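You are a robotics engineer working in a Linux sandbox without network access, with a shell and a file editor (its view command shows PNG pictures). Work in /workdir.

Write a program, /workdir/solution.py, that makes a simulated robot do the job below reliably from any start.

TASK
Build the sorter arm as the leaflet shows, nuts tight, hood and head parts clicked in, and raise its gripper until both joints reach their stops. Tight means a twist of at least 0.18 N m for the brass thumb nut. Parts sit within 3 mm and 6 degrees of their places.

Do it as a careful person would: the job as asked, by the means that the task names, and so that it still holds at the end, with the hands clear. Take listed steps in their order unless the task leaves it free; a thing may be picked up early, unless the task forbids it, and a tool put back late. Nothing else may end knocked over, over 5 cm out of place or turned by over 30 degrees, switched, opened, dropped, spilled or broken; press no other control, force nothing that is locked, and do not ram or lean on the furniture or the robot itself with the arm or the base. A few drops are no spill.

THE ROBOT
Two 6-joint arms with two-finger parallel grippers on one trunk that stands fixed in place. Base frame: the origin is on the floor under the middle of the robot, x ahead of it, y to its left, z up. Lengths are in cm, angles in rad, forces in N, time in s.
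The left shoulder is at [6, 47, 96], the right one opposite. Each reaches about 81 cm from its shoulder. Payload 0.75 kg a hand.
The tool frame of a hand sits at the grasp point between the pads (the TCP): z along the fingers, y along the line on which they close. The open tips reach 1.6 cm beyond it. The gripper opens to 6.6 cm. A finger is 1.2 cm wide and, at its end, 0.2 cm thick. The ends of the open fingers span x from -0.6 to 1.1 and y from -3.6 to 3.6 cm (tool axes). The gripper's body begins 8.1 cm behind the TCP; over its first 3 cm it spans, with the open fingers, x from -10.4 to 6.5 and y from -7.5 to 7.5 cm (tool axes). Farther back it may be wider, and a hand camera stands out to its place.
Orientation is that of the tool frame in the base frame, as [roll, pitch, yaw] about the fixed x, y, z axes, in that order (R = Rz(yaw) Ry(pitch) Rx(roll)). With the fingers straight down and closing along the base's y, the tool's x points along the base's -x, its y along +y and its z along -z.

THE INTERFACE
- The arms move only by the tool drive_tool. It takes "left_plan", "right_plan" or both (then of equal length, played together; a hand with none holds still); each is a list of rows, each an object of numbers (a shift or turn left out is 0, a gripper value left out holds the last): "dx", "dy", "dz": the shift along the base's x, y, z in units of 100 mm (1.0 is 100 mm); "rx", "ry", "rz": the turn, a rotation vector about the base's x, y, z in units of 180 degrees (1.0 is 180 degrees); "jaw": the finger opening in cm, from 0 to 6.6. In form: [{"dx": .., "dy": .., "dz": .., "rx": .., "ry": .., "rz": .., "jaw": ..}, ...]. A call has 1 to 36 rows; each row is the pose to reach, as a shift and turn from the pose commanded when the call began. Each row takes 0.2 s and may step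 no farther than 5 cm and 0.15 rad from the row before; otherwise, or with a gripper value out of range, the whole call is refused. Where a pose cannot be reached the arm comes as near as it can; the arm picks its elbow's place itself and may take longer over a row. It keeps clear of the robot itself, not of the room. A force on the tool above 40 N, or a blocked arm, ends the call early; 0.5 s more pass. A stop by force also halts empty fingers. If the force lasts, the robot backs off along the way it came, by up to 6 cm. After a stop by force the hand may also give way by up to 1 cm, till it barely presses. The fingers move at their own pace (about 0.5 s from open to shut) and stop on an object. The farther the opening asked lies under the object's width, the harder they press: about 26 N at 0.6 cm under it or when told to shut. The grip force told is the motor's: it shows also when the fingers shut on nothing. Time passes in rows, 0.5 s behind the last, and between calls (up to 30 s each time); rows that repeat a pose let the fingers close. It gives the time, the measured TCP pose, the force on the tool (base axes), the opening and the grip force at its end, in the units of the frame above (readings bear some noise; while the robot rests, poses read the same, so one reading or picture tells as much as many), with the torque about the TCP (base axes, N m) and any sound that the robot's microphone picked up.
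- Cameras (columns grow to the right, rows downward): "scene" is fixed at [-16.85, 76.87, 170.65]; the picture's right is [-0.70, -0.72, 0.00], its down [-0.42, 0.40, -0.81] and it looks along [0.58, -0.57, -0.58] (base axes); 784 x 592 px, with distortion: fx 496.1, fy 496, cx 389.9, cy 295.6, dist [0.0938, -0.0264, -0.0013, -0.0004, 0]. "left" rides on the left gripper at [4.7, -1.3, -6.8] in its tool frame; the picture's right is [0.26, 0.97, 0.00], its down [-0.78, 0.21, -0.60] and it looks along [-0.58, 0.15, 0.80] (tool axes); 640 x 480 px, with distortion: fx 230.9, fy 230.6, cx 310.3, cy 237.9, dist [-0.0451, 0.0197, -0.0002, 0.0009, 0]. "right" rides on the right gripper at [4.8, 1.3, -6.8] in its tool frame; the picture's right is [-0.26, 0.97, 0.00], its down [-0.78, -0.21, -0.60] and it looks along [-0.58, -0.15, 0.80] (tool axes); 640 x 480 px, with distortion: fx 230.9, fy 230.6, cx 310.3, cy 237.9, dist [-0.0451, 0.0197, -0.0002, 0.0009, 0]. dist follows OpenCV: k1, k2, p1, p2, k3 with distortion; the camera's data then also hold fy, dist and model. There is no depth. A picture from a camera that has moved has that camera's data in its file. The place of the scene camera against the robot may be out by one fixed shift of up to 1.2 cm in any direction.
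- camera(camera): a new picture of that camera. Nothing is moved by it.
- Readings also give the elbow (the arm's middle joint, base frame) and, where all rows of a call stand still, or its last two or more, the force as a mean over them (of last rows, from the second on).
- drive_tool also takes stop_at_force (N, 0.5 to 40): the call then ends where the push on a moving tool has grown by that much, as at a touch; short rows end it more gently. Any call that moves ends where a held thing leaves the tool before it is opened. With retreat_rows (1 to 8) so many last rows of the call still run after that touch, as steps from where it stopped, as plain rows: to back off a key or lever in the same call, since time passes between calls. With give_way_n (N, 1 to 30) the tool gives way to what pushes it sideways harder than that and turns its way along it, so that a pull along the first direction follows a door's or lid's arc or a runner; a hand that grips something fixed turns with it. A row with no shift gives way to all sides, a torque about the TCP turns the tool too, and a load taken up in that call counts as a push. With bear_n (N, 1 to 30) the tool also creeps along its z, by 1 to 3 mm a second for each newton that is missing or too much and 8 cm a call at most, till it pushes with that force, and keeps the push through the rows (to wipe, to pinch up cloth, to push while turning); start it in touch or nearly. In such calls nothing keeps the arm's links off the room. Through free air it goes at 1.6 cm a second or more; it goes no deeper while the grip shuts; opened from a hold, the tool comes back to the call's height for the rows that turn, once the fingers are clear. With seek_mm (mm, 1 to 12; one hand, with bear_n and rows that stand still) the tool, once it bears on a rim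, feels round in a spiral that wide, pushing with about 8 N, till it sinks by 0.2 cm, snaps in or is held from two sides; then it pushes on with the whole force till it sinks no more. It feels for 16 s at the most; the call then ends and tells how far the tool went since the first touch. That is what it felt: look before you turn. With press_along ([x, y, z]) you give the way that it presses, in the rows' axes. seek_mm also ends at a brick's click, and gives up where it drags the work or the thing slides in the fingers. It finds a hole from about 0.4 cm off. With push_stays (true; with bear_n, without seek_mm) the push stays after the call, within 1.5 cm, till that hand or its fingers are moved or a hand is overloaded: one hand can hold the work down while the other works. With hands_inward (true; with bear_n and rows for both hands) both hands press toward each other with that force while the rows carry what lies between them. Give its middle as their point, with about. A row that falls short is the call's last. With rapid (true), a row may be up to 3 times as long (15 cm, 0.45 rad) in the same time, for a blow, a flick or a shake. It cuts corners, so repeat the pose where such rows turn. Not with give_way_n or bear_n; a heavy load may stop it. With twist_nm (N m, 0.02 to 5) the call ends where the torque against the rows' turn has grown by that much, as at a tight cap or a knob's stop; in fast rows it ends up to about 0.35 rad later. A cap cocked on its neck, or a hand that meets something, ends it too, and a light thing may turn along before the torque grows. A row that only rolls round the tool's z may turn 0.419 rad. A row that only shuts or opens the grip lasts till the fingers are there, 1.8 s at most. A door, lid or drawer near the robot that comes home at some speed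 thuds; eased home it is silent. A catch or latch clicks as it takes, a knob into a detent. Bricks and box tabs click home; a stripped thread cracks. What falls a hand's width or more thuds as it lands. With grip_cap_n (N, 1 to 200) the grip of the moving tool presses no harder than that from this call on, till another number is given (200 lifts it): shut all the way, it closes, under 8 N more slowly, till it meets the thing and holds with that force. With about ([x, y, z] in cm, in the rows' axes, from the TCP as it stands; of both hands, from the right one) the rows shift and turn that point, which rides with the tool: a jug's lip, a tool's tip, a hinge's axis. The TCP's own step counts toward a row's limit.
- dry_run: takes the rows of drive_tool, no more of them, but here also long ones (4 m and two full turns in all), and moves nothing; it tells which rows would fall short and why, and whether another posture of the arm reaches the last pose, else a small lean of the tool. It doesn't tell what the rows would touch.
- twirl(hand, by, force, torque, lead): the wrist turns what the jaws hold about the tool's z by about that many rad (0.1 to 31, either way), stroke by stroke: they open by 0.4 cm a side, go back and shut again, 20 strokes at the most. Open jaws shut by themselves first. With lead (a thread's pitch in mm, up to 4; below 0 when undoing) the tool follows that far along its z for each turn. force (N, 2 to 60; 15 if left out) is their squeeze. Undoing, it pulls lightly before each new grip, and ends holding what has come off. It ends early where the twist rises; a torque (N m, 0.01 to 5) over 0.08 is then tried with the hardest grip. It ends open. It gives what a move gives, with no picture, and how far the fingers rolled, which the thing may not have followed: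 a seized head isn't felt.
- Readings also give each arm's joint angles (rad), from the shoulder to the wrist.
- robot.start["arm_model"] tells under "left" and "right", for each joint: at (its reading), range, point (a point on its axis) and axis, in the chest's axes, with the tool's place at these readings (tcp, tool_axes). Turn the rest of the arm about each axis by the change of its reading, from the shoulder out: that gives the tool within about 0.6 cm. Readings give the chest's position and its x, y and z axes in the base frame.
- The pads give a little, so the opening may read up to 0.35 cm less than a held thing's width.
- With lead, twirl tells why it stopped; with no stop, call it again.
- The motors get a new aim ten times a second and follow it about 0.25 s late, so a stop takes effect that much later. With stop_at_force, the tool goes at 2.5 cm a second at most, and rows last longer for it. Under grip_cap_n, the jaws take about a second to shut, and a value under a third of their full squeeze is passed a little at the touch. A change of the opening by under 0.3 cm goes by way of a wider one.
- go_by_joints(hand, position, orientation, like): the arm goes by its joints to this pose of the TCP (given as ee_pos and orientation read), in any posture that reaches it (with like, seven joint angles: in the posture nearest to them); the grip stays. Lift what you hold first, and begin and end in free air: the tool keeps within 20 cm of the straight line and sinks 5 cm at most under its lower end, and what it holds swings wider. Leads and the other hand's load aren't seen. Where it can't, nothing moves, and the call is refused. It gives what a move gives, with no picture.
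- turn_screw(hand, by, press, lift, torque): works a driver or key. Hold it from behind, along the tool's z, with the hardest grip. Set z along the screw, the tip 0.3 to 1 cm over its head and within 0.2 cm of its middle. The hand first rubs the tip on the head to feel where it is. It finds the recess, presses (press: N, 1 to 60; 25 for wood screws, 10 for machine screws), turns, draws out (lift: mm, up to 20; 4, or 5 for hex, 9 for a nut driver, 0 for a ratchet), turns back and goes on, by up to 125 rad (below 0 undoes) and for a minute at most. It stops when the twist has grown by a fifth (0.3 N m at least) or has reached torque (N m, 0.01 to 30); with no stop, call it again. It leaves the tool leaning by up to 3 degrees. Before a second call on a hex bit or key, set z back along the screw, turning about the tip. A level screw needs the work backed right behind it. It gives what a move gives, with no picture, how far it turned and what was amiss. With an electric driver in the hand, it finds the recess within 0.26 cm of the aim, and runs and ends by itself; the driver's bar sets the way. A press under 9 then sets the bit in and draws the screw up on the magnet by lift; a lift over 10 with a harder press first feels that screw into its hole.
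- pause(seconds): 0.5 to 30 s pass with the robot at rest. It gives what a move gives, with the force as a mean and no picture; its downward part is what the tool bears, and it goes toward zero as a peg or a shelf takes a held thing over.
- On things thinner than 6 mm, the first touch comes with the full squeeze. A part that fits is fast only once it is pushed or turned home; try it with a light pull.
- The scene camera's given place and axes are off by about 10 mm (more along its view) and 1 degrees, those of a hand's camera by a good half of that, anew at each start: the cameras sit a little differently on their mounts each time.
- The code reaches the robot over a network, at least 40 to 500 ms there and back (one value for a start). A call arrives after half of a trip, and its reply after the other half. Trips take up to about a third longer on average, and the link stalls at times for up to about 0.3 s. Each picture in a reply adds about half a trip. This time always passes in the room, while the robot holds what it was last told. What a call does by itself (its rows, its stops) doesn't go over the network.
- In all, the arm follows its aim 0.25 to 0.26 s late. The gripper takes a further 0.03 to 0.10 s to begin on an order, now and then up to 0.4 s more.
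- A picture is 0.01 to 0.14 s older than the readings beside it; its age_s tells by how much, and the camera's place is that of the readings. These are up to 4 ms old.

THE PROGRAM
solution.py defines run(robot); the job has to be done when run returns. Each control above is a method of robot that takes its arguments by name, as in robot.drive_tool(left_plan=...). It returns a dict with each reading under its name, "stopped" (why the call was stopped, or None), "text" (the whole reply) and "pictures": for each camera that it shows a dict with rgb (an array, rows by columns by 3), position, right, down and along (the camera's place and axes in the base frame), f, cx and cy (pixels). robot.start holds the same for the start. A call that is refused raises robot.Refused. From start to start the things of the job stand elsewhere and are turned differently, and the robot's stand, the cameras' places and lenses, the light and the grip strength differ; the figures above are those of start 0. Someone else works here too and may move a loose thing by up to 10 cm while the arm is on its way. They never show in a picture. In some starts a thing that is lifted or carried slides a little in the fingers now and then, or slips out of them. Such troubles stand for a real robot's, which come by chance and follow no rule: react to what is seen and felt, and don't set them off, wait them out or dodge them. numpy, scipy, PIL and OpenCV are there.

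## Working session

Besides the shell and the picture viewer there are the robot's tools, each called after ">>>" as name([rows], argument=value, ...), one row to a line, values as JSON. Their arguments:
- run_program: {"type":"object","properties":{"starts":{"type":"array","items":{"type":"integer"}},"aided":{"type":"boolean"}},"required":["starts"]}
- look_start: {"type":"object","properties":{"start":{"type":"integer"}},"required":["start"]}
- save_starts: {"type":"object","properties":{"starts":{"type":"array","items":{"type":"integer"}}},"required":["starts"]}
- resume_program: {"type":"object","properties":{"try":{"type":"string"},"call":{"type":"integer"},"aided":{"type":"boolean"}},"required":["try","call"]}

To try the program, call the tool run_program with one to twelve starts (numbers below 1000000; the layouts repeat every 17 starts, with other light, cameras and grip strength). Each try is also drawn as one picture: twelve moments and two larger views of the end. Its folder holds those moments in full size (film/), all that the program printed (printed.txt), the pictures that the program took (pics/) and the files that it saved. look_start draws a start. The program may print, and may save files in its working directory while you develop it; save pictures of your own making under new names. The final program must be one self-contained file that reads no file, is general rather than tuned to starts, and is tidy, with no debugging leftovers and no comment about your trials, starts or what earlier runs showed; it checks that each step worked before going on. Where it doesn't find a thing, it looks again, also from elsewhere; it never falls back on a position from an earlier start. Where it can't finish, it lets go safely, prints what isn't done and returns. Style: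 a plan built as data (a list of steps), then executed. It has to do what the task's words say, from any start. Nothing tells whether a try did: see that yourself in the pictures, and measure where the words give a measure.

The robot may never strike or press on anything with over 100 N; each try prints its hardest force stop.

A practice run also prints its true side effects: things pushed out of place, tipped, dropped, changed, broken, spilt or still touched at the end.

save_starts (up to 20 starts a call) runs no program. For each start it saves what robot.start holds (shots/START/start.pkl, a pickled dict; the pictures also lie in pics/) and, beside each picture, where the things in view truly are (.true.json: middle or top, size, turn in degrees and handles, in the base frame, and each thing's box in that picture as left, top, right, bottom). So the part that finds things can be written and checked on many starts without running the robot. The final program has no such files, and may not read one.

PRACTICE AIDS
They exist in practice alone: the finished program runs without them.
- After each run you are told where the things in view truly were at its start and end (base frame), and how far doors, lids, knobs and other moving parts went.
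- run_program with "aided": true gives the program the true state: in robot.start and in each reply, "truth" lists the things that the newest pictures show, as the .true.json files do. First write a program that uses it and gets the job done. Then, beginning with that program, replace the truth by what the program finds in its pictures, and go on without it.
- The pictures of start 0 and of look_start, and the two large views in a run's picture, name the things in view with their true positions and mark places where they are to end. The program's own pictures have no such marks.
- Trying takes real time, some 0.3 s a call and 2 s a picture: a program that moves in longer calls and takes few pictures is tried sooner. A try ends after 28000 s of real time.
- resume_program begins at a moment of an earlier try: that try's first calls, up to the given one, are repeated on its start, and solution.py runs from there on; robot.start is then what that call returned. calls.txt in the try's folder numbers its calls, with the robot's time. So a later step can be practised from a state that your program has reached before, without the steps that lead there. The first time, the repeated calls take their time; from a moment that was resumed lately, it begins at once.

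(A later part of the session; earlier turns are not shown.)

```bash
cd /workdir; cat src/a_*.py src/b_*.py
```

```text
import functools
import itertools
import math
from dataclasses import dataclass

import cv2
import numpy as np
from scipy.spatial import cKDTree
from scipy.spatial.transform import Rotation

DEG = math.pi / 180
UP = np.array([0, 0, 1.0])
DOWN = np.diag([-1.0, 1.0, -1.0])


# ---------------------------------------------------------------- rigid motions

def rot(vector):
    """Rotation matrix of a rotation vector."""
    return cv2.Rodrigues(np.asarray(vector, float).reshape(3, 1).copy())[0]


def rotvec(matrix):
    return Rotation.from_matrix(matrix[:3, :3]).as_rotvec()


def rot_x(a):
    c, s = math.cos(a), math.sin(a)
    return np.array([[1, 0, 0], [0, c, -s], [0, s, c]])


def rot_y(a):
    c, s = math.cos(a), math.sin(a)
    return np.array([[c, 0, s], [0, 1, 0], [-s, 0, c]])


def rot_z(a):
    c, s = math.cos(a), math.sin(a)
    return np.array([[c, -s, 0], [s, c, 0], [0, 0, 1]])


def pose(place=(0, 0, 0), axes=None):
    result = np.eye(4)
    result[:3, 3] = place
    if axes is not None:
        result[:3, :3] = axes
    return result


def inv(frame):
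    return pose(-frame[:3, :3].T @ frame[:3, 3], frame[:3, :3].T)


def apply(frame, points):
    return np.asarray(points, float) @ frame[:3, :3].T + frame[:3, 3]


def shifted(frame, by):
    return pose(frame[:3, 3] + by, frame[:3, :3])


def raised(frame, height):
    return shifted(frame, height * UP)


def nudged(frame, step):
    """The frame shifted by step[:3] and turned about its own origin by step[3:] (outer axes)."""
    return pose(frame[:3, 3] + step[:3], rot(step[3:]) @ frame[:3, :3])


def difference(frame, reference):
    """The step that nudges reference into frame."""
    return np.r_[frame[:3, 3] - reference[:3, 3], rotvec(frame[:3, :3] @ reference[:3, :3].T)]


def yaw_of(frame):
    return math.atan2(frame[1, 0], frame[0, 0])


def tilt_of(frame):
    return math.acos(max(-1.0, min(1.0, frame[2, 2])))


def norm(vector):
    return float(np.linalg.norm(vector))


def unit(vectors):
    vectors = np.asarray(vectors, float)
    return vectors / np.maximum(np.linalg.norm(vectors, axis=-1, keepdims=True), 1e-12)


# ---------------------------------------------------------------- arm kinematics

UPPER_ARM, ELBOW_SKEW, FOREARM, HAND = 30.594, 0.1974, 30.0, 20.0
JOINT_LOW = np.array([-3.05, -1.81, 0.04, -3.05, -1.83, -3.05])
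JOINT_HIGH = np.array([3.05, 1.22, 3.10, 3.05, 2.19, 3.05])


class Chain:
    """Waist, shoulder, elbow and a three-joint wrist; the left arm mirrors the right one."""

    def __init__(self, shoulder, sign):
        self.shoulder = np.array(shoulder, float)
        self.sign = sign

    def links(self, q):
        """Tool pose, and a point on each joint's axis and that axis."""
        s = self.sign
        waist = rot_z(s * q[0])
        elbow = self.shoulder + UPPER_ARM * waist @ rot_y(q[1] + ELBOW_SKEW)[:, 2]
        forearm = waist @ rot_y(q[1] + q[2]) @ rot_z(s * q[3])
        wrist = elbow + FOREARM * forearm[:, 2]
        hand = forearm @ rot_y(q[4]) @ rot_z(s * q[5])
        points = np.array([self.shoulder, self.shoulder, elbow, wrist, wrist, wrist])
        axes = np.array([s * waist[:, 2], waist[:, 1], waist[:, 1], s * forearm[:, 2], forearm[:, 1], s * hand[:, 2]])
        return pose(wrist + HAND * hand[:, 2], hand), points, axes

    def forward(self, q):
        return self.links(q)[0]

    def jacobian(self, q):
        tool, points, axes = self.links(q)
        return np.c_[np.cross(axes, tool[:3, 3] - points), axes].T

    def stretch(self, tool):
        """Distance from the shoulder to the wrist."""
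        return norm(tool[:3, 3] - HAND * tool[:3, 2] - self.shoulder)

    def inverse(self, tool, near=None):
        """Joint angles with the elbow up and the wrist bent forward; out of reach the arm points at the place."""
        x, y, z = tool[:3, 3] - HAND * tool[:3, 2] - self.shoulder
        span = min(math.sqrt(x * x + y * y + z * z), UPPER_ARM + FOREARM - 1e-6)
        bend = math.acos(max(-1.0, (span ** 2 - UPPER_ARM ** 2 - FOREARM ** 2) / (2 * UPPER_ARM * FOREARM)))
        lean = math.atan2(math.hypot(x, y), z) - math.atan2(FOREARM * math.sin(bend), UPPER_ARM + FOREARM * math.cos(bend))
        heading = math.atan2(y, x)
        m = (rot_z(heading) @ rot_y(lean + bend)).T @ tool[:3, :3]
        q = np.array([self.sign * heading, lean - ELBOW_SKEW, bend + ELBOW_SKEW, self.sign * math.atan2(m[1, 2], m[0, 2]),
                      math.acos(min(1.0, max(-1.0, m[2, 2]))), self.sign * math.atan2(m[2, 1], -m[2, 0])])
        if near is not None:
            q[[3, 5]] += 2 * math.pi * np.round((near - q)[[3, 5]] / (2 * math.pi))
        return q


# ---------------------------------------------------------------- solids made of convex pieces

NOTHING, PLAIN, METAL, WOOD, ORANGE, BRASS, BLACK, WHITE, BLUE, GREEN, YELLOW, RED, GLASS, FINGER, HOLE, KNURL = range(16)


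def rectangle(x, y, z):
    return np.array([(x[0], y[0], z), (x[1], y[0], z), (x[1], y[1], z), (x[0], y[1], z)], float)


def box(material, x, y, z):
    """A piece is (material, one end's outline, the other end's outline, whether its sides are round).
    A single number for x or y is half the width about zero."""
    x, y = [(-a, a) if np.isscalar(a) else a for a in (x, y)]
    return material, rectangle(x, y, z[0]), rectangle(x, y, z[1]), False


def bevelled(material, x, y, height, bevel):
    def level(inset, z):
        a, b, c = x - inset, y - inset, bevel - 0.5 * inset
        return np.array([(a, b - c, z), (a - c, b, z), (c - a, b, z), (-a, b - c, z),
                         (-a, c - b, z), (c - a, -b, z), (a - c, -b, z), (a, c - b, z)])
    levels = level(bevel, 0), level(0, bevel), level(0, height - bevel), level(bevel, height)
    return [(material, low, high, False) for low, high in zip(levels, levels[1:])]


def slab(material, outline, axis, span):
    """A convex outline in the two other axes, drawn out along one axis."""
    return material, *[np.insert(np.array(outline, float), axis, level, axis=1) for level in span], False


def rod(material, start, end, radius, sides=16):
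    start, end = np.array(start, float), np.array(end, float)
    along = unit(end - start)
    first = unit(np.cross(along, (0, 1, 0) if abs(along[1]) < 0.9 else (1, 0, 0)))
    angles = np.arange(sides)[:, None] * 2 * math.pi / sides
    ring = (np.cos(angles) * first + np.sin(angles) * np.cross(along, first)) / math.cos(math.pi / sides) ** 0.67
    return material, start + radius * ring, end + radius * ring, True


def peg(material, x, y, z, radius, sides=16):
    return rod(material, (x, y, z[0]), (x, y, z[1]), radius, sides)


def moved(frame, pieces):
    return [(material, apply(frame, a), apply(frame, b), smooth) for material, a, b, smooth in pieces]


class Solid:
    def __init__(self, pieces):
        self.pieces = pieces
        corners, normals, anchors, edges, starts = [], [], [], [], []
        for index, (_, a, b, smooth) in enumerate(pieces):
            n, v, f = len(a), len(corners), len(normals)
            middle = (a.mean(0) + b.mean(0)) / 2
            sides = np.cross(np.roll(b, -1, 0) - a, b - np.roll(a, -1, 0))
            caps = [np.cross(e - e.mean(0), np.roll(e, -1, 0) - e.mean(0)).sum(0) for e in (a, b)]
            points = np.r_[a, a[:1], b[:1]]
            outward = unit(np.r_[sides, caps])
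            outward *= np.sign(((points - middle) * outward).sum(1))[:, None]
            starts.append(f)
            corners += [*a, *b]
            normals += list(outward)
            anchors += list(points)
            for i in range(n):
                j = (i + 1) % n
                edges += [(v + i, v + j, f + i, f + n, index, 0), (v + n + i, v + n + j, f + i, f + n + 1, index, 0),
                          (v + j, v + n + j, f + i, f + j, index, smooth)]
        self.corners, self.normals, self.edges = np.array(corners), np.array(normals), np.array(edges, int)
        self.offsets = (self.normals * anchors).sum(1)
        self.starts = np.array(starts)
        self.counts = np.diff(np.r_[self.starts, len(normals)])
        self.materials = np.array([p[0] for p in pieces])
        clouds = [np.r_[p[1], p[2]] for p in pieces]
        self.middles = np.array([(c.min(0) + c.max(0)) / 2 for c in clouds])
        self.radii = np.array([np.linalg.norm(c - m, axis=1).max() for c, m in zip(clouds, self.middles)])
        self.low, self.high = self.corners.min(0), self.corners.max(0)

    def planes(self, index):
        span = slice(self.starts[index], self.starts[index] + self.counts[index])
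        return self.normals[span], self.offsets[span]

    def cast(self, origin, rays):
        """Distance along each unit ray to the first piece that it meets, and that piece (-1: none)."""
        depth, piece = np.full(len(rays), np.inf), np.full(len(rays), -1)
        to = self.middles - origin
        along = rays @ to.T
        near = (to * to).sum(1) - along * np.abs(along) < self.radii ** 2
        for index in np.flatnonzero(near.any(0)):
            chosen = np.flatnonzero(near[:, index])
            normals, offsets = self.planes(index)
            rate = normals @ rays[chosen].T
            reach = (offsets - normals @ origin)[:, None] / np.where(rate == 0, 1e-12, rate)
            enter = np.where(rate < 0, reach, 0).max(0)
            hit = (enter < np.where(rate >= 0, reach, np.inf).min(0)) & (enter < depth[chosen])
            depth[chosen[hit]], piece[chosen[hit]] = enter[hit], index
        return depth, piece

    def distance(self, points, within=3.0):
        """How far each point lies outside the solid (a lower bound, at most within)."""
        result = np.full(len(points), float(within))
        close = np.flatnonzero(((points > self.low - within) & (points < self.high + within)).all(1))
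        if len(close):
            points = points[close]
            square = (points ** 2).sum(1)[:, None] - 2 * points @ self.middles.T + (self.middles ** 2).sum(1)
            near = square < (self.radii + within) ** 2
            for index in np.flatnonzero(near.any(0)):
                chosen = np.flatnonzero(near[:, index])
                normals, offsets = self.planes(index)
                gap = (normals @ points[chosen].T - offsets[:, None]).max(0)
                result[close[chosen]] = np.minimum(result[close[chosen]], gap)
        return result

    def points(self):
        """Points along all edges, for clearance checks."""
        spacing = 0.6
        a, b = self.corners[self.edges[:, 0]], self.corners[self.edges[:, 1]]
        counts = np.ceil(np.linalg.norm(b - a, axis=1) / spacing).astype(int) + 1
        points = np.concatenate([np.linspace(p, q, n) for p, q, n in zip(a, b, counts)])
        return points[np.unique(np.round(points / (0.6 * spacing)), axis=0, return_index=True)[1]]


def gap_between(solid, frame, other, within):
    """The clearance (at most within) between a solid at that pose in the other's frame, and the other."""
    corners = apply(frame, solid.corners)
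    if (corners.min(0) > other.high + within).any() or (corners.max(0) < other.low - within).any():
        return within
    return min(other.distance(apply(frame, solid.points), within).min(), solid.distance(apply(inv(frame), other.points), within).min())


def cast_all(things, rays):
    """things: (solid, pose in the camera's frame). Gives depth, material and the number of the thing."""
    depth, material, which = np.full(len(rays), np.inf), np.zeros(len(rays), int), np.full(len(rays), -1)
    for number, (solid, frame) in enumerate(things):
        reach, piece = solid.cast(inv(frame)[:3, 3], rays @ frame[:3, :3])
        nearer = reach < depth
        depth[nearer], material[nearer], which[nearer] = reach[nearer], solid.materials[piece[nearer]], number
    return depth, material, which
```

```bash
cd /workdir; cat src/c_*.py
```

```text
# ---------------------------------------------------------------- the hand, the kit's base and its parts

def finger_pieces():
    def wedge(outline, thickness):
        inner = np.array([(x, 0.1 * (TIP - z), z) for x, z in outline])
        return FINGER, inner, inner + [(0, thickness(z), 0) for _, z in outline], False
    return [wedge([(0.03, TIP), (1.03, TIP), (2.16, -3.9), (-2.41, -5.1)], lambda z: 0.165 + 0.318 * (TIP - z)),
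            wedge([(1.9, -3.55), (2.69, -4.26), (2.93, -4.7), (2.93, -5.1), (2.64, -5.55), (2.08, -5.75), (-1.8, -5.8),
                   (-2.26, -5.55), (-2.41, -5.1)], lambda z: 1.87),
            box(FINGER, (-1.71, 2.08), (0.76, 2.6), (-8.1, -5.8))]


@functools.lru_cache(maxsize=64)
def fingers(gap):
    one = moved(pose((0, gap / 2, 0)), finger_pieces())
    return Solid(one + moved(pose(axes=np.diag([1, -1, 1])), one))


@functools.lru_cache(maxsize=64)
def padded_fingers(gap):
    return Solid(fingers(gap).pieces + [box(FINGER, 0.6, (s * gap / 2, s * (gap / 2 + 0.2)), (0, TIP)) for s in (1, -1)])


TIP, WIDE_OPEN = 1.6, 6.6
HAND_BODY = Solid([box(FINGER, (-1.9, 2.4), 7.6, (-11.2, -8.1)), box(FINGER, (4.2, 6.5), 2.2, (-9.6, -7.0)),
                   box(FINGER, (1.7, 6.0), 2.0, (-13.5, -9.6)), box(FINGER, (-7.0, 1.7), 1.8, (-15.0, -11.2)),
                   slab(FINGER, [(-8.4, -10.0), (-10.4, -10.4), (-12.7, -13.0), (-11.0, -15.5), (-6.3, -15.0), (-6.3, -11.4)], 1, (-2.4, 2.4)),
                   peg(FINGER, 0, 0, (-24, -15), 4.2, 8)])


def wall(axis, inner, outward, span, z, thickness=0.27):
    """A pocket's wall with its lead-in."""
    outer = inner + outward * thickness
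    return slab(ORANGE, [(inner, z[0]), (outer, z[0]), (outer, z[1] - 0.08), (inner + outward * 0.255, z[1]), (inner, z[1] - 0.24)],
                axis, span)


def pocket(x, y, half_x, half_y, z):
    return [piece for s in (1, -1) for piece in (wall(1, x + s * half_x, s, (y - half_y - 0.27, y + half_y + 0.27), z),
                                                 wall(0, y + s * half_y, s, (x - half_x - 0.27, x + half_x + 0.27), z))]


# The base's frame: origin under the middle of its board, FEET above the desk; x toward the head, z up.
DESK, FEET = 75.0, 0.6
BOARD_TOP, DECK_TOP, POST_TOP, HEAD_TOP = 1.5, 6.7, 9.25, 9.2
TURRET_X, ARM_Y, POST_X, POST_Y, PAD_X, FRONT_Y = -8.75, 1.0, 5.25, 5.82, 2.29, -6.0
SHOULDER_PIVOT, ELBOW_PIVOT = np.array([TURRET_X, ARM_Y, 10.8]), np.array([1.3, ARM_Y, 19.2])


def base_pieces():
    x, y = TURRET_X, ARM_Y
    pieces = [box(WOOD, 18.25, 9, (0, BOARD_TOP)), box(WOOD, (12, 13.9), (y - 1, y + 1), (BOARD_TOP, HEAD_TOP - 0.4)),
              box(METAL, (x - 4.4, x + 4.4), (y - 4.66, y + 4.66), (DECK_TOP - 0.4, DECK_TOP)),
              peg(PLAIN, x, y, (BOARD_TOP, DECK_TOP - 0.4), 4.0),
              box(ORANGE, (PAD_X - 3.31, PAD_X + 3.31), (FRONT_Y - 2.11, FRONT_Y + 2.11), (BOARD_TOP, 1.9)),
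              *pocket(-15.35, 0, 1.09, 2.1, (BOARD_TOP, 3.4)), *pocket(11.76, FRONT_Y, 3.53, 1.77, (BOARD_TOP, 2.31))]
    for s in (1, -1):
        pieces += [box(METAL, (x - 6.02, x + 6.02), (y + s * 4.66, y + s * 7.82), (DECK_TOP - 0.4, DECK_TOP)),
                   wall(0, y + s * 7.49, s, (x - 2.57, x + 2.57), (DECK_TOP, 7.43), 0.32),
                   slab(PLAIN, [(x - 2.7, DECK_TOP), (x + 2.7, DECK_TOP), (x + 2, 11.5), (x + 1, 12.6), (x, 12.85), (x - 1, 12.6),
                                (x - 2, 11.5)], 1, (y + s * 1.9, y + s * 2.25)),
                   peg(BRASS, PAD_X + s * 2.5, FRONT_Y + s * 1.2, (1.9, 2.4), 0.34, 10),
                   peg(BRASS, PAD_X + s * 2.5, FRONT_Y + s * 1.2, (2.4, 2.87), 0.17, 10)]
        for u, top in ((-1, 10.5), (1, 10.1)):
            pieces += [wall(1, x + u * 2.57, u, (y + s * near, y + s * far), (DECK_TOP, 7.92), 0.49)
                       for near, far in ((4.24, 7.52), (3.02, 3.71))]
            pieces += [peg(METAL, x + u * POST_X, y + s * POST_Y, (DECK_TOP, POST_TOP), 0.6),
                       peg(METAL, x + u * POST_X, y + s * POST_Y, (POST_TOP, top), 0.29, 10)]
    return pieces


def upper_arm_pieces():
    outline = [(TURRET_X - 1.6, 10.6), (TURRET_X + 1, 9.5), (2.5, 18.1), (2.9, 19.5), (1.9, 20.7), (0.3, 20.4), (TURRET_X - 1.1, 12)]
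    return [slab(PLAIN, outline, 1, (ARM_Y + s * 1.4, ARM_Y + s * 1.85)) for s in (1, -1)]


def forearm_pieces():
    pieces = [rod(PLAIN, (0.5, ARM_Y, 20.4), (8.2, ARM_Y, 9.8), 1.2),
              box(METAL, (6.9, 18.05), (ARM_Y - 1.9, ARM_Y + 1.9), (HEAD_TOP - 0.4, HEAD_TOP))]
    pieces += [box(PLAIN, (7.2, 8.9), (ARM_Y + s * 1.2, ARM_Y + s * 1.5), (HEAD_TOP, 11.1)) for s in (1, -1)]
    for x, half_x, half_y in ((10.6, 0.78, 1.53), (13.21, 0.73, 1.34), (16.23, 1.33, 1.63)):
        pieces += pocket(x, ARM_Y, half_x, half_y, (HEAD_TOP, 9.88))
    return pieces


BASE = Solid(base_pieces() + upper_arm_pieces() + forearm_pieces())


# A part's frame: origin under the middle of its body, z up, x and y as the base's when it is in place.
def banded_servo(x, y, band, levels, ears, label):
    return [box(material, x, y, z) for material, z in zip((BLACK, band, BLACK), zip(levels, levels[1:]))] + [
        box(BLACK, *ears), box(METAL, x + 0.01, *label)]


def claw_pieces():
    outlines = ([(1.3, 0.63), (1.3, 1.35), (3.6, 2.09), (3.6, 1.41)], [(5.75, 0.42), (5.75, 0.77), (3.6, 2.09), (3.6, 1.41)])
    return [box(BLACK, 1.27, 1.54, (0, 2.1))] + [
        slab(METAL, np.array(outline) * (1, s), 2, (1.0, 1.7)) for outline in outlines for s in (1, -1)]


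SHAPES = {
    'battery': bevelled(BLUE, 3.5, 1.68, 2.0, 0.14) + [box(WHITE, 2.63, 1.23, (1.9, 2.01))],
    'turret servo': banded_servo(0.99, 2.0, RED, (0, 0.9, 2.56, 3.65), (0.84, 2.7, (2.78, 3.03)), (1.44, (1.0, 2.3))) + [
        peg(WHITE, 0, 1.0, (4.1, 4.6), 1.15), peg(WHITE, 0, 1.0, (4.6, 6.0), 0.72)],
    'large servo': [box(BLACK, 2.49, 2.19, (0, 2.5)), box(BLACK, 3.3, (1.13, 1.41), (0.22, 2.28)),
                    box(WHITE, 1.8, (-0.91, 0.6), (2.4, 2.51)), rod(METAL, (1.27, 2.6, 1.25), (1.27, 2.98, 1.25), 1.0)],
    'strap': [box(ORANGE, 6.2, 0.89, (0, 0.6))] + [peg(HOLE, s * POST_X, 0, (0.5, 0.605), 0.37, 10) for s in (1, -1)],
    'thumb nut': [peg(BRASS, 0, 0, (1.3, 1.405), 1.29, 24), peg(KNURL, 0, 0, (0.3, 1.4), 1.3, 24), peg(HOLE, 0, 0, (1.3, 1.41), 0.35, 10)],
    'servo board': [box(GREEN, 3.0, 1.79, (0, 0.16)), box(METAL, 0.9, 0.79, (0.16, 1.6)),
                    box(BLUE, (-2.81, -1.91), (0.02, 1.61), (0.16, 1.03)), box(BLACK, (1.41, 2.78), (-1.6, -0.96), (0.16, 0.9))] + [
        peg(HOLE, s * 2.5, s * 1.19, (0.06, 0.165), 0.23, 8) for s in (1, -1)],
    'hood': [box(GLASS, 3.6, 2.4, (0, 3.0))],
    'wrist servo': banded_servo(0.75, 1.48, BLUE, (0, 0.66, 1.97, 2.65), (0.61, 1.8, (2.02, 2.22)), (1.07, (0.75, 1.76))) + [
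        peg(WHITE, 0, 0.74, (2.95, 3.2), 0.65)],
    'wrist camera': [box(YELLOW, 0.68, 1.28, (0, 4.38)), rod(HOLE, (0.68, 0, 3.4), (1.22, 0, 3.4), 0.66)],
    'claw': claw_pieces(),
}


@dataclass(frozen=True)
class Grip:
    """Where a part may be pinched: the closing line's yaw (degrees), the width there and spots for the fingertips."""
    yaws: tuple
    width: float
    spots: tuple
    lean: int = 45
    cost: float = 0.0


class Kind:
    """A kind of part. It looks and fits the same after 1 / folds of a turn; it is spotted by its colour."""

    def __init__(self, name, colour, folds, grips, number=1):
        self.name, self.colour, self.folds, self.grips, self.number = name, colour, folds, grips, number
        self.solid = Solid(SHAPES[name])
        self.core = self.solid.middles[self.solid.materials == colour][0]
        self.radius = float(np.linalg.norm(self.solid.corners - self.core, axis=1).max())


KINDS = {kind.name: kind for kind in (
    Kind('battery', BLUE, 2, [Grip((90,), 3.36, ((0, 0, 1.0),))]),
    Kind('turret servo', BLACK, 1, [Grip((0, 45, 90, 135), 1.44, ((0, 1.0, 5.05),))]),
    Kind('large servo', BLACK, 1, [Grip((0,), 4.98, ((0, -0.3, 1.4), (0, -1.0, 1.4), (0, -1.6, 1.4)))], number=2),
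    Kind('strap', ORANGE, 2, [Grip((90,), 1.78, ((0, 0, 0.08),), lean=30)], number=2),
    Kind('thumb nut', BRASS, 36, [Grip((0,), 2.6, ((0, 0, 0.4),), lean=12)], number=2),
    Kind('servo board', GREEN, 1, [Grip((0,), 1.8, ((0, 0, 0.5),)), Grip((90,), 1.58, ((0, 0, 0.5),))]),
    Kind('hood', GLASS, 2, [Grip((90,), 4.8, tuple((x, 0, 2.0) for x in (0, -2.0, 2.0, -2.7, 2.7)))]),
    Kind('wrist servo', BLACK, 1, [Grip((0,), 1.5, ((0, 0, 1.2),)), Grip((90,), 3.6, ((0, 0, 1.4),), cost=1.0)]),
    Kind('wrist camera', YELLOW, 1, [Grip((90,), 2.56, ((0, 0, 2.4),))]),
    Kind('claw', BLACK, 1, [Grip((90,), 3.08, ((0, 0, 0.9),))]))}


@dataclass(frozen=True)
class Seat:
    """A part's place on the base; entry is the height above it at which the part meets its guide."""
    kind: str
    place: tuple
    entry: float
    yaw: float = 0.0

    @property
    def frame(self):
        return pose(self.place, rot_z(self.yaw * DEG))


BATTERY_BAY = Seat('battery', (11.76, FRONT_Y, BOARD_TOP), 0.81)
TURRET_POCKET = Seat('turret servo', (-15.35, 0, BOARD_TOP), 1.9)
CRADLES = [Seat('large servo', (TURRET_X, ARM_Y + s * 5.25, DECK_TOP), 1.22, 90 + s * 90) for s in (1, -1)]
STRAP_POSTS = [Seat('strap', (TURRET_X, ARM_Y + s * POST_Y, POST_TOP), 1.25) for s in (1, -1)]
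STUDS = [Seat('thumb nut', (TURRET_X - POST_X, ARM_Y + s * POST_Y, POST_TOP + 0.6), 0.65) for s in (1, -1)]
BOARD_PINS = Seat('servo board', (PAD_X, FRONT_Y, 2.4), 0.47)
HOOD_PAD = Seat('hood', (PAD_X, FRONT_Y, BOARD_TOP), 2.5)
HEAD_POCKETS = [Seat(kind, (x, ARM_Y, HEAD_TOP), 0.68) for kind, x in (('wrist servo', 10.6), ('wrist camera', 13.21), ('claw', 16.23))]
```

```bash
cd /workdir; cat src/d_*.py src/e_*.py
```

```text
# ---------------------------------------------------------------- pictures and model fitting

def ramp(value, zero, one):
    return np.clip((value - zero) / (one - zero), 0, 1)


def darkness(light):
    return ramp(np.log(light + 0.03), 0.2, -2.0)


def golden(warm, sunny):
    return ramp(sunny, 0.20, 0.90) * ramp(warm, 0.58, 0.38) * ramp(warm, -0.45, -0.20)


# How much a colour looks like a material, from warm = log(R/G), sunny = log(G/B) and light (the desk: 0, 0, 1).
LOOKS = {
    ORANGE: lambda warm, sunny, light: ramp(warm, 0.17, 0.68) * ramp(sunny, 0.15, 0.55),
    BRASS: lambda warm, sunny, light: golden(warm, sunny) * ramp(light, 0.1, 0.6),
    KNURL: lambda warm, sunny, light: 0.5 * golden(warm, sunny) + 0.8 * darkness(light),
    YELLOW: lambda warm, sunny, light: golden(warm, sunny) * ramp(light, 0.1, 0.4),
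    RED: lambda warm, sunny, light: ramp(warm, 0.35, 0.80) * ramp(sunny, 0.90, 0.50),
    BLUE: lambda warm, sunny, light: ramp(sunny, -0.25, -0.65) * ramp(warm, 0.0, -0.20),
    GREEN: lambda warm, sunny, light: ramp(warm, -0.20, -0.65) * ramp(sunny, -0.15, 0.15),
    BLACK: lambda warm, sunny, light: ramp(np.log(light + 0.03), -0.35, -2.0) * ramp(np.hypot(warm, sunny), 1.05, 0.7),
    HOLE: lambda warm, sunny, light: 1.3 * darkness(light),
    WHITE: lambda warm, sunny, light: ramp(light, 0.40, 0.75) * ramp(np.hypot(warm, sunny), 0.45, 0.25),
    GLASS: lambda warm, sunny, light: ramp(warm, -0.03, -0.10) * ramp(light, 0.2, 0.3) * ramp(np.hypot(warm, sunny), 0.75, 0.55),
}


class Picture:
    """Geometry works in the camera's frame and in ideal picture coordinates (x/z, y/z)."""

    def __init__(self, data, tint=None):
        self.rgb = cv2.GaussianBlur(data['rgb'].astype(np.float32), (0, 0), 0.6)
        self.focal = float(data['f'])
        self.matrix = np.array([[data['f'], 0, data['cx']], [0, data.get('fy', data['f']), data['cy']], [0, 0, 1.0]])
        self.distortion = np.array(data.get('dist', np.zeros(5)), float)
        self.size = np.array(self.rgb.shape[1::-1])
        red, green, blue = np.moveaxis(np.log(self.rgb + 8), 2, 0)
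        bright = self.rgb.max(2)
        warm, sunny, light = red - green, green - blue, bright / np.percentile(bright[::4, ::4], 85)
        if tint is None:
            desk = (light > 0.8) & (np.hypot(warm, sunny) < 0.55)
            tint = np.median(warm[desk]), np.median(sunny[desk])
        self.tint = tint
        self.colours = warm - tint[0], sunny - tint[1], light
        self.maps = {}

    def looks(self, material):
        if material not in self.maps:
            self.maps[material] = LOOKS[material](*self.colours).astype(np.float32)
        return self.maps[material]

    def bare(self):
        """1 where the picture shows a light, even surface of the desk's colour."""
        warm, sunny, light = self.colours
        shade = cv2.GaussianBlur(np.log(light + 0.03), (0, 0), 1.0)
        slope = np.hypot(cv2.Sobel(shade, cv2.CV_32F, 1, 0), cv2.Sobel(shade, cv2.CV_32F, 0, 1)) / 8
        return ((light > 0.45) & (np.hypot(warm, sunny) < 0.16) & (slope < 0.035)).astype(np.float32)

    def pixels(self, ideal):
        x, y = ideal[..., 0], ideal[..., 1]
        k1, k2, p1, p2, k3 = self.distortion
        r2 = np.minimum(x * x + y * y, 5.0)
        gain = 1 + r2 * (k1 + r2 * (k2 + r2 * k3))
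        x, y = x * gain + 2 * p1 * x * y + p2 * (r2 + 2 * x * x), y * gain + p1 * (r2 + 2 * y * y) + 2 * p2 * x * y
        return np.stack([x * self.matrix[0, 0] + self.matrix[0, 2], y * self.matrix[1, 1] + self.matrix[1, 2]], -1)

    def rays(self, pixels):
        ideal = cv2.undistortPoints(np.asarray(pixels, float).reshape(-1, 1, 2), self.matrix, self.distortion)
        return rays_of(ideal.reshape(-1, 2))

    def shows(self, points, margin=4):
        at = self.pixels(ideal_of(points))
        return (points[:, 2] > 1) & ((at >= margin) & (at <= self.size - 1 - margin)).all(1)


def ideal_of(points):
    return points[:, :2] / np.maximum(points[:, 2:], 1e-3)


def rays_of(ideal):
    return unit(np.c_[ideal, np.ones(len(ideal))])


def sample(image, pixels):
    pixels = pixels.astype(np.float32)
    return cv2.remap(image, pixels[..., 0], pixels[..., 1], cv2.INTER_LINEAR, borderMode=cv2.BORDER_REPLICATE)


class Outline:
    """Points on the visible edges of a posed solid, with the material on either side of each."""

    def __init__(self, picture, solid, frame, others=(), spacing=3.0):
        edges = solid.edges
        a, b = solid.corners[edges[:, 0]], solid.corners[edges[:, 1]]
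        eye = inv(frame)[:3, 3]
        first, second = [((eye - a) * solid.normals[edges[:, k]]).sum(1) > 0 for k in (2, 3)]
        a, b = apply(frame, a), apply(frame, b)
        usable = np.where(edges[:, 5] > 0, first != second, first | second)
        counts = np.linalg.norm(ideal_of(a) - ideal_of(b), axis=1) * picture.focal / spacing
        counts = np.minimum(counts + (np.arange(len(counts)) * 0.618) % 1, 90).astype(int) * usable
        edge = np.repeat(np.arange(len(edges)), counts)
        share = (np.arange(len(edge)) - (np.cumsum(counts) - counts)[edge] + 0.5) / counts[edge]
        points = a[edge] + (b - a)[edge] * share[:, None]
        side = unit(np.cross(points, (b - a)[edge]))
        outward = (solid.normals[edges[edge, 2]] + solid.normals[edges[edge, 3]]) @ frame[:3, :3].T
        side *= np.where((side * outward).sum(1) < 0, -1, 1)[:, None]
        keep = np.flatnonzero(picture.shows(points))
        ideal, normal = ideal_of(points[keep]), unit(side[keep, :2])
        step = normal * 1.3 / picture.focal
        depth, material, which = (v.reshape(3, -1) for v in cast_all(
            [(solid, frame), *others], rays_of(np.r_[ideal, ideal - step, ideal + step])))
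        limit = np.linalg.norm(points[keep], axis=1) - 0.08
        covered = ((which[1:] > 0) & (depth[1:] < limit - 0.3)).any(0) | (material[1:] == FINGER).any(0) & (solid.materials[0] != FINGER)
        good = (depth[0] > limit) & ~covered & (material[1] != material[2]) & (material[1:] != PLAIN).all(0)
        good = np.flatnonzero(good)
        good = np.delete(good, cKDTree(ideal[good]).query_pairs(0.55 * spacing / picture.focal, output_type='ndarray')[:, 1])
        keep = keep[good]
        self.edge, self.share, self.normal = edge[keep], share[keep], normal[good]
        self.points = apply(inv(frame), points[keep])
        self.inner, self.outer = (np.where(m == FINGER, BLACK, m) for m in material[1:, good])
        self.telling = np.isin(self.inner, list(LOOKS)).astype(int) + np.isin(self.outer, list(LOOKS))
        self.telling[(self.inner == WHITE) & (self.outer == NOTHING)] = 0

    def contrast(self, picture, pixels):
        """Inner material's look minus outer material's look at rows of pixels, a row for each point."""
        result = np.zeros(pixels.shape[:2], np.float32)
        for material in set(self.inner) | set(self.outer):
            if material in LOOKS:
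                sign = (self.inner == material).astype(int) - (self.outer == material)
                rows = np.flatnonzero(sign * self.telling)
                if len(rows):
                    result[rows] += sign[rows, None] * sample(picture.looks(material), pixels[rows])
        return result / np.maximum(self.telling, 1)[:, None]

    def measure(self, picture, frame, reach):
        """Offset (px) along each normal of the edge in the picture, and how good a match that edge is."""
        ideal = ideal_of(apply(frame, self.points))
        steps = np.arange(-reach - 2, reach + 3)
        pixels = picture.pixels(ideal[:, None] + self.normal[:, None] * steps[:, None] / picture.focal)
        colour = sample(picture.rgb, pixels)
        slope = np.linalg.norm(colour[:, 2:] - colour[:, :-2], axis=2)
        before, here, after = slope[:, :-2], slope[:, 1:-1], slope[:, 2:]
        contrast = self.contrast(picture, pixels)
        match = np.clip(1.5 * (contrast[:, :-4] - contrast[:, 4:]), 0, 1)
        match[self.telling == 0] = 0.3 if reach <= 3 else 0.15 if reach <= 6 else 0
        quality = match * ramp(here / (colour[:, 2:-2].max(2) + 60), 0.03, 0.11) * ((here >= before) & (here > after))
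        best = (quality * np.exp(-0.7 * (steps[2:-2] / reach) ** 2)).argmax(1)
        rows = np.arange(len(best))
        before, here, after = before[rows, best], here[rows, best], after[rows, best]
        fraction = np.clip(0.5 * (after - before) / np.maximum(2 * here - before - after, 1e-3), -0.5, 0.5)
        return best - reach + fraction, quality[rows, best]

    def best_shift(self, picture, frame, reach, step=2):
        """The shift in the picture (px) at which the materials match best, and the mean match there."""
        axis = np.arange(-reach, reach + 1, step)
        shifts = np.stack(np.meshgrid(axis, axis), -1).reshape(-1, 2)
        ideal = ideal_of(apply(frame, self.points))
        sides = [self.contrast(picture, picture.pixels(ideal + self.normal * k / picture.focal)[:, None] + shifts) for k in (-2, 2)]
        score = (sides[0] - sides[1]).sum(0) / max(np.count_nonzero(self.telling), 1)
        best = (score * (1 - 0.1 * (shifts ** 2).sum(1) / reach ** 2)).argmax()
        return shifts[best], float(score[best])


class Fit:
    """Fits a solid's pose in the camera's frame. The pose may leave the guess by a step (shift, turn) taken
    in the frame hinge, with the given standard deviations."""

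    def __init__(self, picture, solid, guess, hinge, spread, others=(), search=0, reaches=(6, 4, 3, 2), spacing=3.0, start=np.zeros(6)):
        self.guess, self.hinge, self.step = guess, hinge, start
        self.prior = np.diag(1 / np.array(spread, float) ** 2)
        self.frame, self.information = self.placed(), self.prior
        self.count = self.found = self.score = self.merit = self.evidence = 0
        if search:
            outline = Outline(picture, solid, self.frame, others, 1.5 * spacing)
            if np.count_nonzero(outline.telling) < 8:
                return
            shift, _ = outline.best_shift(picture, self.frame, search, 2 if search <= 24 else 3)
            self.solve(picture, outline, outline.normal @ shift, 0.2 * (outline.telling > 0), 20.0)
        for reach in reaches:
            self.outline = outline = Outline(picture, solid, self.frame, others, spacing)
            if len(outline.points) < 6:
                return
            offset, quality = outline.measure(picture, self.frame, reach)
            self.agree = (np.abs(self.solve(picture, outline, offset, quality, 0.3 * reach)) < 1.1) * ramp(quality, 0.05, 0.4)
        telling = outline.telling > 0
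        self.count, self.found = np.count_nonzero(telling), float(self.agree[telling].sum())
        self.score = self.found / max(self.count, 1)
        self.merit = (self.found + self.agree[~telling].sum()) / max(self.count + 0.6 * np.count_nonzero(~telling), 1)
        self.evidence = self.agree.sum() - 0.4 * self.count - 0.25 * np.count_nonzero(~telling) - self.step @ self.prior @ self.step

    def placed(self):
        return self.hinge @ pose(self.step[:3], rot(self.step[3:])) @ inv(self.hinge) @ self.guess

    def solve(self, picture, outline, offset, weight, tolerance):
        target = (ideal_of(apply(self.frame, outline.points)) * outline.normal).sum(1) * picture.focal + offset
        axes = self.hinge[:3, :3]
        for turn in range(5):
            points = apply(self.frame, outline.points)
            along = (ideal_of(points) * outline.normal).sum(1)
            error = target - along * picture.focal
            rate = np.c_[outline.normal, -along] * (picture.focal / points[:, 2:])
            arm = points - apply(self.hinge, self.step[:3])
            slopes = np.c_[rate @ axes, np.cross(arm, rate) @ axes]
            weighted = slopes.T * (0.6 * weight / (1 + (error / (tolerance * max(1, 3 - turn))) ** 2) ** 2)
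            self.information = weighted @ slopes + self.prior
            change = np.linalg.solve(self.information, weighted @ error - self.prior @ self.step)
            self.step = np.r_[self.step[:3] + change[:3], rotvec(rot(change[3:]) @ rot(self.step[3:]))]
            self.frame = self.placed()
        return error - slopes @ change

    def doubt(self, point):
        """Standard deviation, along the hinge's axes, of a point given in the camera's frame."""
        arm = apply(inv(self.hinge), point) - self.step[:3]
        slopes = np.c_[np.eye(3), np.cross(np.eye(3), arm).T]
        return np.sqrt(np.diag(slopes @ np.linalg.inv(self.information) @ slopes.T))


# ---------------------------------------------------------------- the arms

class Trouble(Exception):
    """A step didn't go as planned."""


class Arm:
    """One arm. Poses are those of the true fingers; errors holds what the joint readings leave out:
    six joint offsets, a shift of the shoulder and a shift of the tool."""

    MAX_STRETCH = 60.25

    def __init__(self, robot, side):
        self.robot, self.side = robot, side
        self.sign = 1 if side == 'left' else -1
        self.chain = Chain((6, 47 * self.sign, 96), -self.sign)
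        self.errors = np.zeros(12)
        self.held = self.in_hand = None
        self.take(robot.start)
        self.resume()
        data = robot.start['pictures'][side]
        left, _, right = np.linalg.svd(np.array([data['right'], data['down'], data['along']], float).T)
        self.mount = inv(self.reading) @ pose(data['position'], left @ right)

    def take(self, reply):
        def value(name):
            return reply[f'{self.side}_{name}']
        self.reply = reply
        self.reading = pose(value('ee_pos'), Rotation.from_euler('xyz', value('orientation')).as_matrix())
        self.angles = self.chain.inverse(self.reading, np.array(value('joint angles'))[[0, 1, 3, 4, 5, 6]])
        self.gap, self.force = value('finger_gap'), np.array(value('wrist_force'))

    def resume(self):
        """Takes the reading as the aim, where the commanded pose isn't known."""
        self.aim, self.sense = self.angles, np.zeros(6)
        self.order = self.order_for(self.aim)
        self.command = self.chain.forward(self.order)

    def order_for(self, angles):
        """The joint order that brings the readings to these angles, against sag and friction."""
        reach = norm((self.chain.links(angles)[1][3] - self.chain.shoulder)[:2])
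        friction = np.array([0.0022, 0.003 + 0.00024 * reach, 0.006, 0.002, 0.0025, 0.0025])
        order = angles + friction * self.sense - (0, 0.00042 * reach, 0.007, 0, 0, 0)
        order[2] = max(order[2], ELBOW_SKEW + 0.06)
        return order

    def tool_at(self, angles, errors=None):
        errors = self.errors if errors is None else errors
        return shifted(self.chain.forward(angles + errors[:6]), errors[6:9]) @ pose(errors[9:])

    @property
    def tool(self):
        return self.tool_at(self.angles)

    def angles_for(self, tool):
        """The readings at which the fingers have this pose, or None if it is out of reach."""
        tool = shifted(tool @ pose(-self.errors[9:]), -self.errors[6:9])
        angles = self.chain.inverse(tool) - self.errors[:6]
        bend = angles[2] - ELBOW_SKEW
        inside = (angles > JOINT_LOW).all() and (angles < JOINT_HIGH).all() and angles[4] > 0.15 and bend > 0.13
        return angles if inside and self.chain.stretch(tool) < self.MAX_STRETCH else None

    def rows_through(self, orders, pace):
        """Poses that lead through the joint orders in steps of at most pace (cm)."""
        poses, last = [], self.order
        for order in orders:
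            for count in itertools.count(1):
                leg = [self.chain.forward(q) for q in np.linspace(last, order, count + 1)]
                steps = [difference(b, a) for a, b in zip(leg, leg[1:])]
                if all(norm(step[:3]) < pace and norm(step[3:]) < min(0.125, 0.06 * pace) for step in steps):
                    break
            poses += leg[1:]
            last = order
        return poses

    def send(self, poses, jaw=None, **options):
        """Plays the poses; gives the reason if the robot stopped on the way."""
        for first in range(0, len(poses), 36):
            rows = []
            for goal in poses[first:first + 36]:
                step = difference(goal, self.command) / (10, 10, 10, math.pi, math.pi, math.pi)
                rows.append(dict(zip(('dx', 'dy', 'dz', 'rx', 'ry', 'rz'), step.tolist()), **({} if jaw is None else {'jaw': jaw})))
            self.take(self.robot.drive_tool(**{self.side + '_plan': rows}, **options))
            self.command = goal
            if self.reply['stopped']:
                self.resume()
                return self.reply['stopped']
        return None

    def follow(self, path, pace=3.0, free=True, jaw=None, **options):
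        """Drives the readings along a path of joint angles. In free air the remaining error is learnt."""
        orders = []
        for angles in path:
            self.sense = np.where(np.abs(angles - self.aim) > 0.0015, np.sign(angles - self.aim), self.sense)
            self.aim = angles
            orders.append(self.order_for(angles))
        poses = self.rows_through(orders, pace)
        self.order = orders[-1]
        stopped = self.send(poses + poses[-1:], jaw, **options)
        if free and not stopped:
            error = difference(self.reading, self.chain.forward(self.aim))
            shares = 0.35 + 0.5 * np.array([ramp(norm(error[:3]), 0.1, 0.4), ramp(norm(error[3:]), 0.005, 0.02)])
            self.command = nudged(self.command, np.repeat(shares, 3) * error)
        return stopped

    def line(self, *goals):
        """Joint angles along straight lines from the aim through the goals."""
        path, last = [], self.tool_at(self.aim)
        for goal in goals:
            step = difference(goal, last)
            count = int(max(norm(step[:3]) / 1.2, norm(step[3:]) / 0.1)) + 1
            path += [self.angles_for(nudged(last, step * (k + 1) / count)) for k in range(count)]
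            last = goal
        if path[-1] is None:
            raise Trouble(f'the {self.side} arm does not reach')
        return [angles for angles in path if angles is not None]

    def glide(self, *goals, pace=1.25, **options):
        return self.follow(self.line(*goals), pace, **options)

    def settle(self, goal, tolerance=0.08, tries=3):
        """Comes down on the goal again and again, so that friction acts alike, till the fingers are there."""
        for _ in range(tries):
            error = difference(self.tool, goal)
            if norm(error[:2]) < tolerance and abs(error[2]) < 2.5 * tolerance and norm(error[3:]) < 0.15 * tolerance:
                break
            top = raised(goal, 1.0)
            top = top if self.angles_for(top) is not None else goal
            stopped = self.glide(top, goal)
            if stopped:
                raise Trouble(stopped)

    def touch_down(self, goal, deepest):
        """Goes down, from a little above the goal's height to deepest below it, till something bears the hand."""
        unloaded = self.force[2]
        for depth in np.arange(0, deepest + 0.3, 0.4):
            stopped = self.glide(raised(goal, -depth), pace=0.6, free=False)
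            lag = self.tool[2, 3] - goal[2, 3] + depth
            if stopped or lag > 0.7 or lag > 0.1 and self.force[2] > unloaded + 3:
                return True
        return False

    def grip(self, jaw, **options):
        self.send([self.command] * 3, float(min(jaw, WIDE_OPEN)), **options)


class Calibration:
    """A Kalman filter over both arms' errors and the base's place (x, y, z, yaw), fed with sightings of the base."""

    ARM_SPREAD = [0.02, 0.02, 0.02, 0.05, 0.05, 0.05, 0.5, 0.5, 0.5, 0.1, 0.1, 0.1]
    WOBBLE = np.array([0.08, 0.08, 0.08, 0.003, 0.003, 0.003])

    def __init__(self, arms):
        self.arms = arms
        self.state = np.r_[arms[0].errors, arms[1].errors, 0, 0, DESK + FEET, 0]
        self.covariance = np.diag(np.r_[self.ARM_SPREAD, self.ARM_SPREAD, 1, 1, 0.1, 1] ** 2)

    def base(self, state=None):
        x, y, z, yaw = (self.state if state is None else state)[24:]
        return pose((x, y, z), rot_z(yaw))

    def restart_base(self, frame):
        for index, value, spread in ((24, frame[0, 3], 10), (25, frame[1, 3], 10), (27, yaw_of(frame), 0.5)):
            self.state[index] = value
            self.covariance[index] = self.covariance[:, index] = 0
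            self.covariance[index, index] = spread ** 2

    def update(self, arm, angles, fit):
        """Takes in a fit of the base; gives the likeliest pose of the base in that camera's frame."""
        first = 12 * self.arms.index(arm)

        def sighted(values):
            eye = arm.tool_at(angles, values[first:first + 12]) @ pose(values[28:31], rot(values[31:])) @ arm.mount
            return inv(eye) @ self.base(values[:28])

        def misfit(values):
            return difference(inv(fit.hinge) @ sighted(values) @ inv(fit.frame) @ fit.hinge, np.eye(4))

        start = values = np.r_[self.state, np.zeros(6)]
        covariance = np.diag(np.r_[np.zeros(24), 0.02, 0.02, 0, 0.0005, self.WOBBLE] ** 2)
        covariance[:28, :28] += self.covariance
        for _ in range(3):
            error = misfit(values)
            slopes = np.array([(misfit(values + 1e-5 * axis) - error) / 1e-5 for axis in np.eye(34)]).T
            gain = covariance @ slopes.T @ np.linalg.inv(slopes @ covariance @ slopes.T + 4 * np.linalg.inv(fit.information))
            values = start - gain @ (error + slopes @ (start - values))
        self.state, self.covariance = values[:28], (covariance - gain @ slopes @ covariance)[:28, :28]
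        for number, each in enumerate(self.arms):
            each.errors = self.state[12 * number:12 * number + 12]
        return sighted(values)
```

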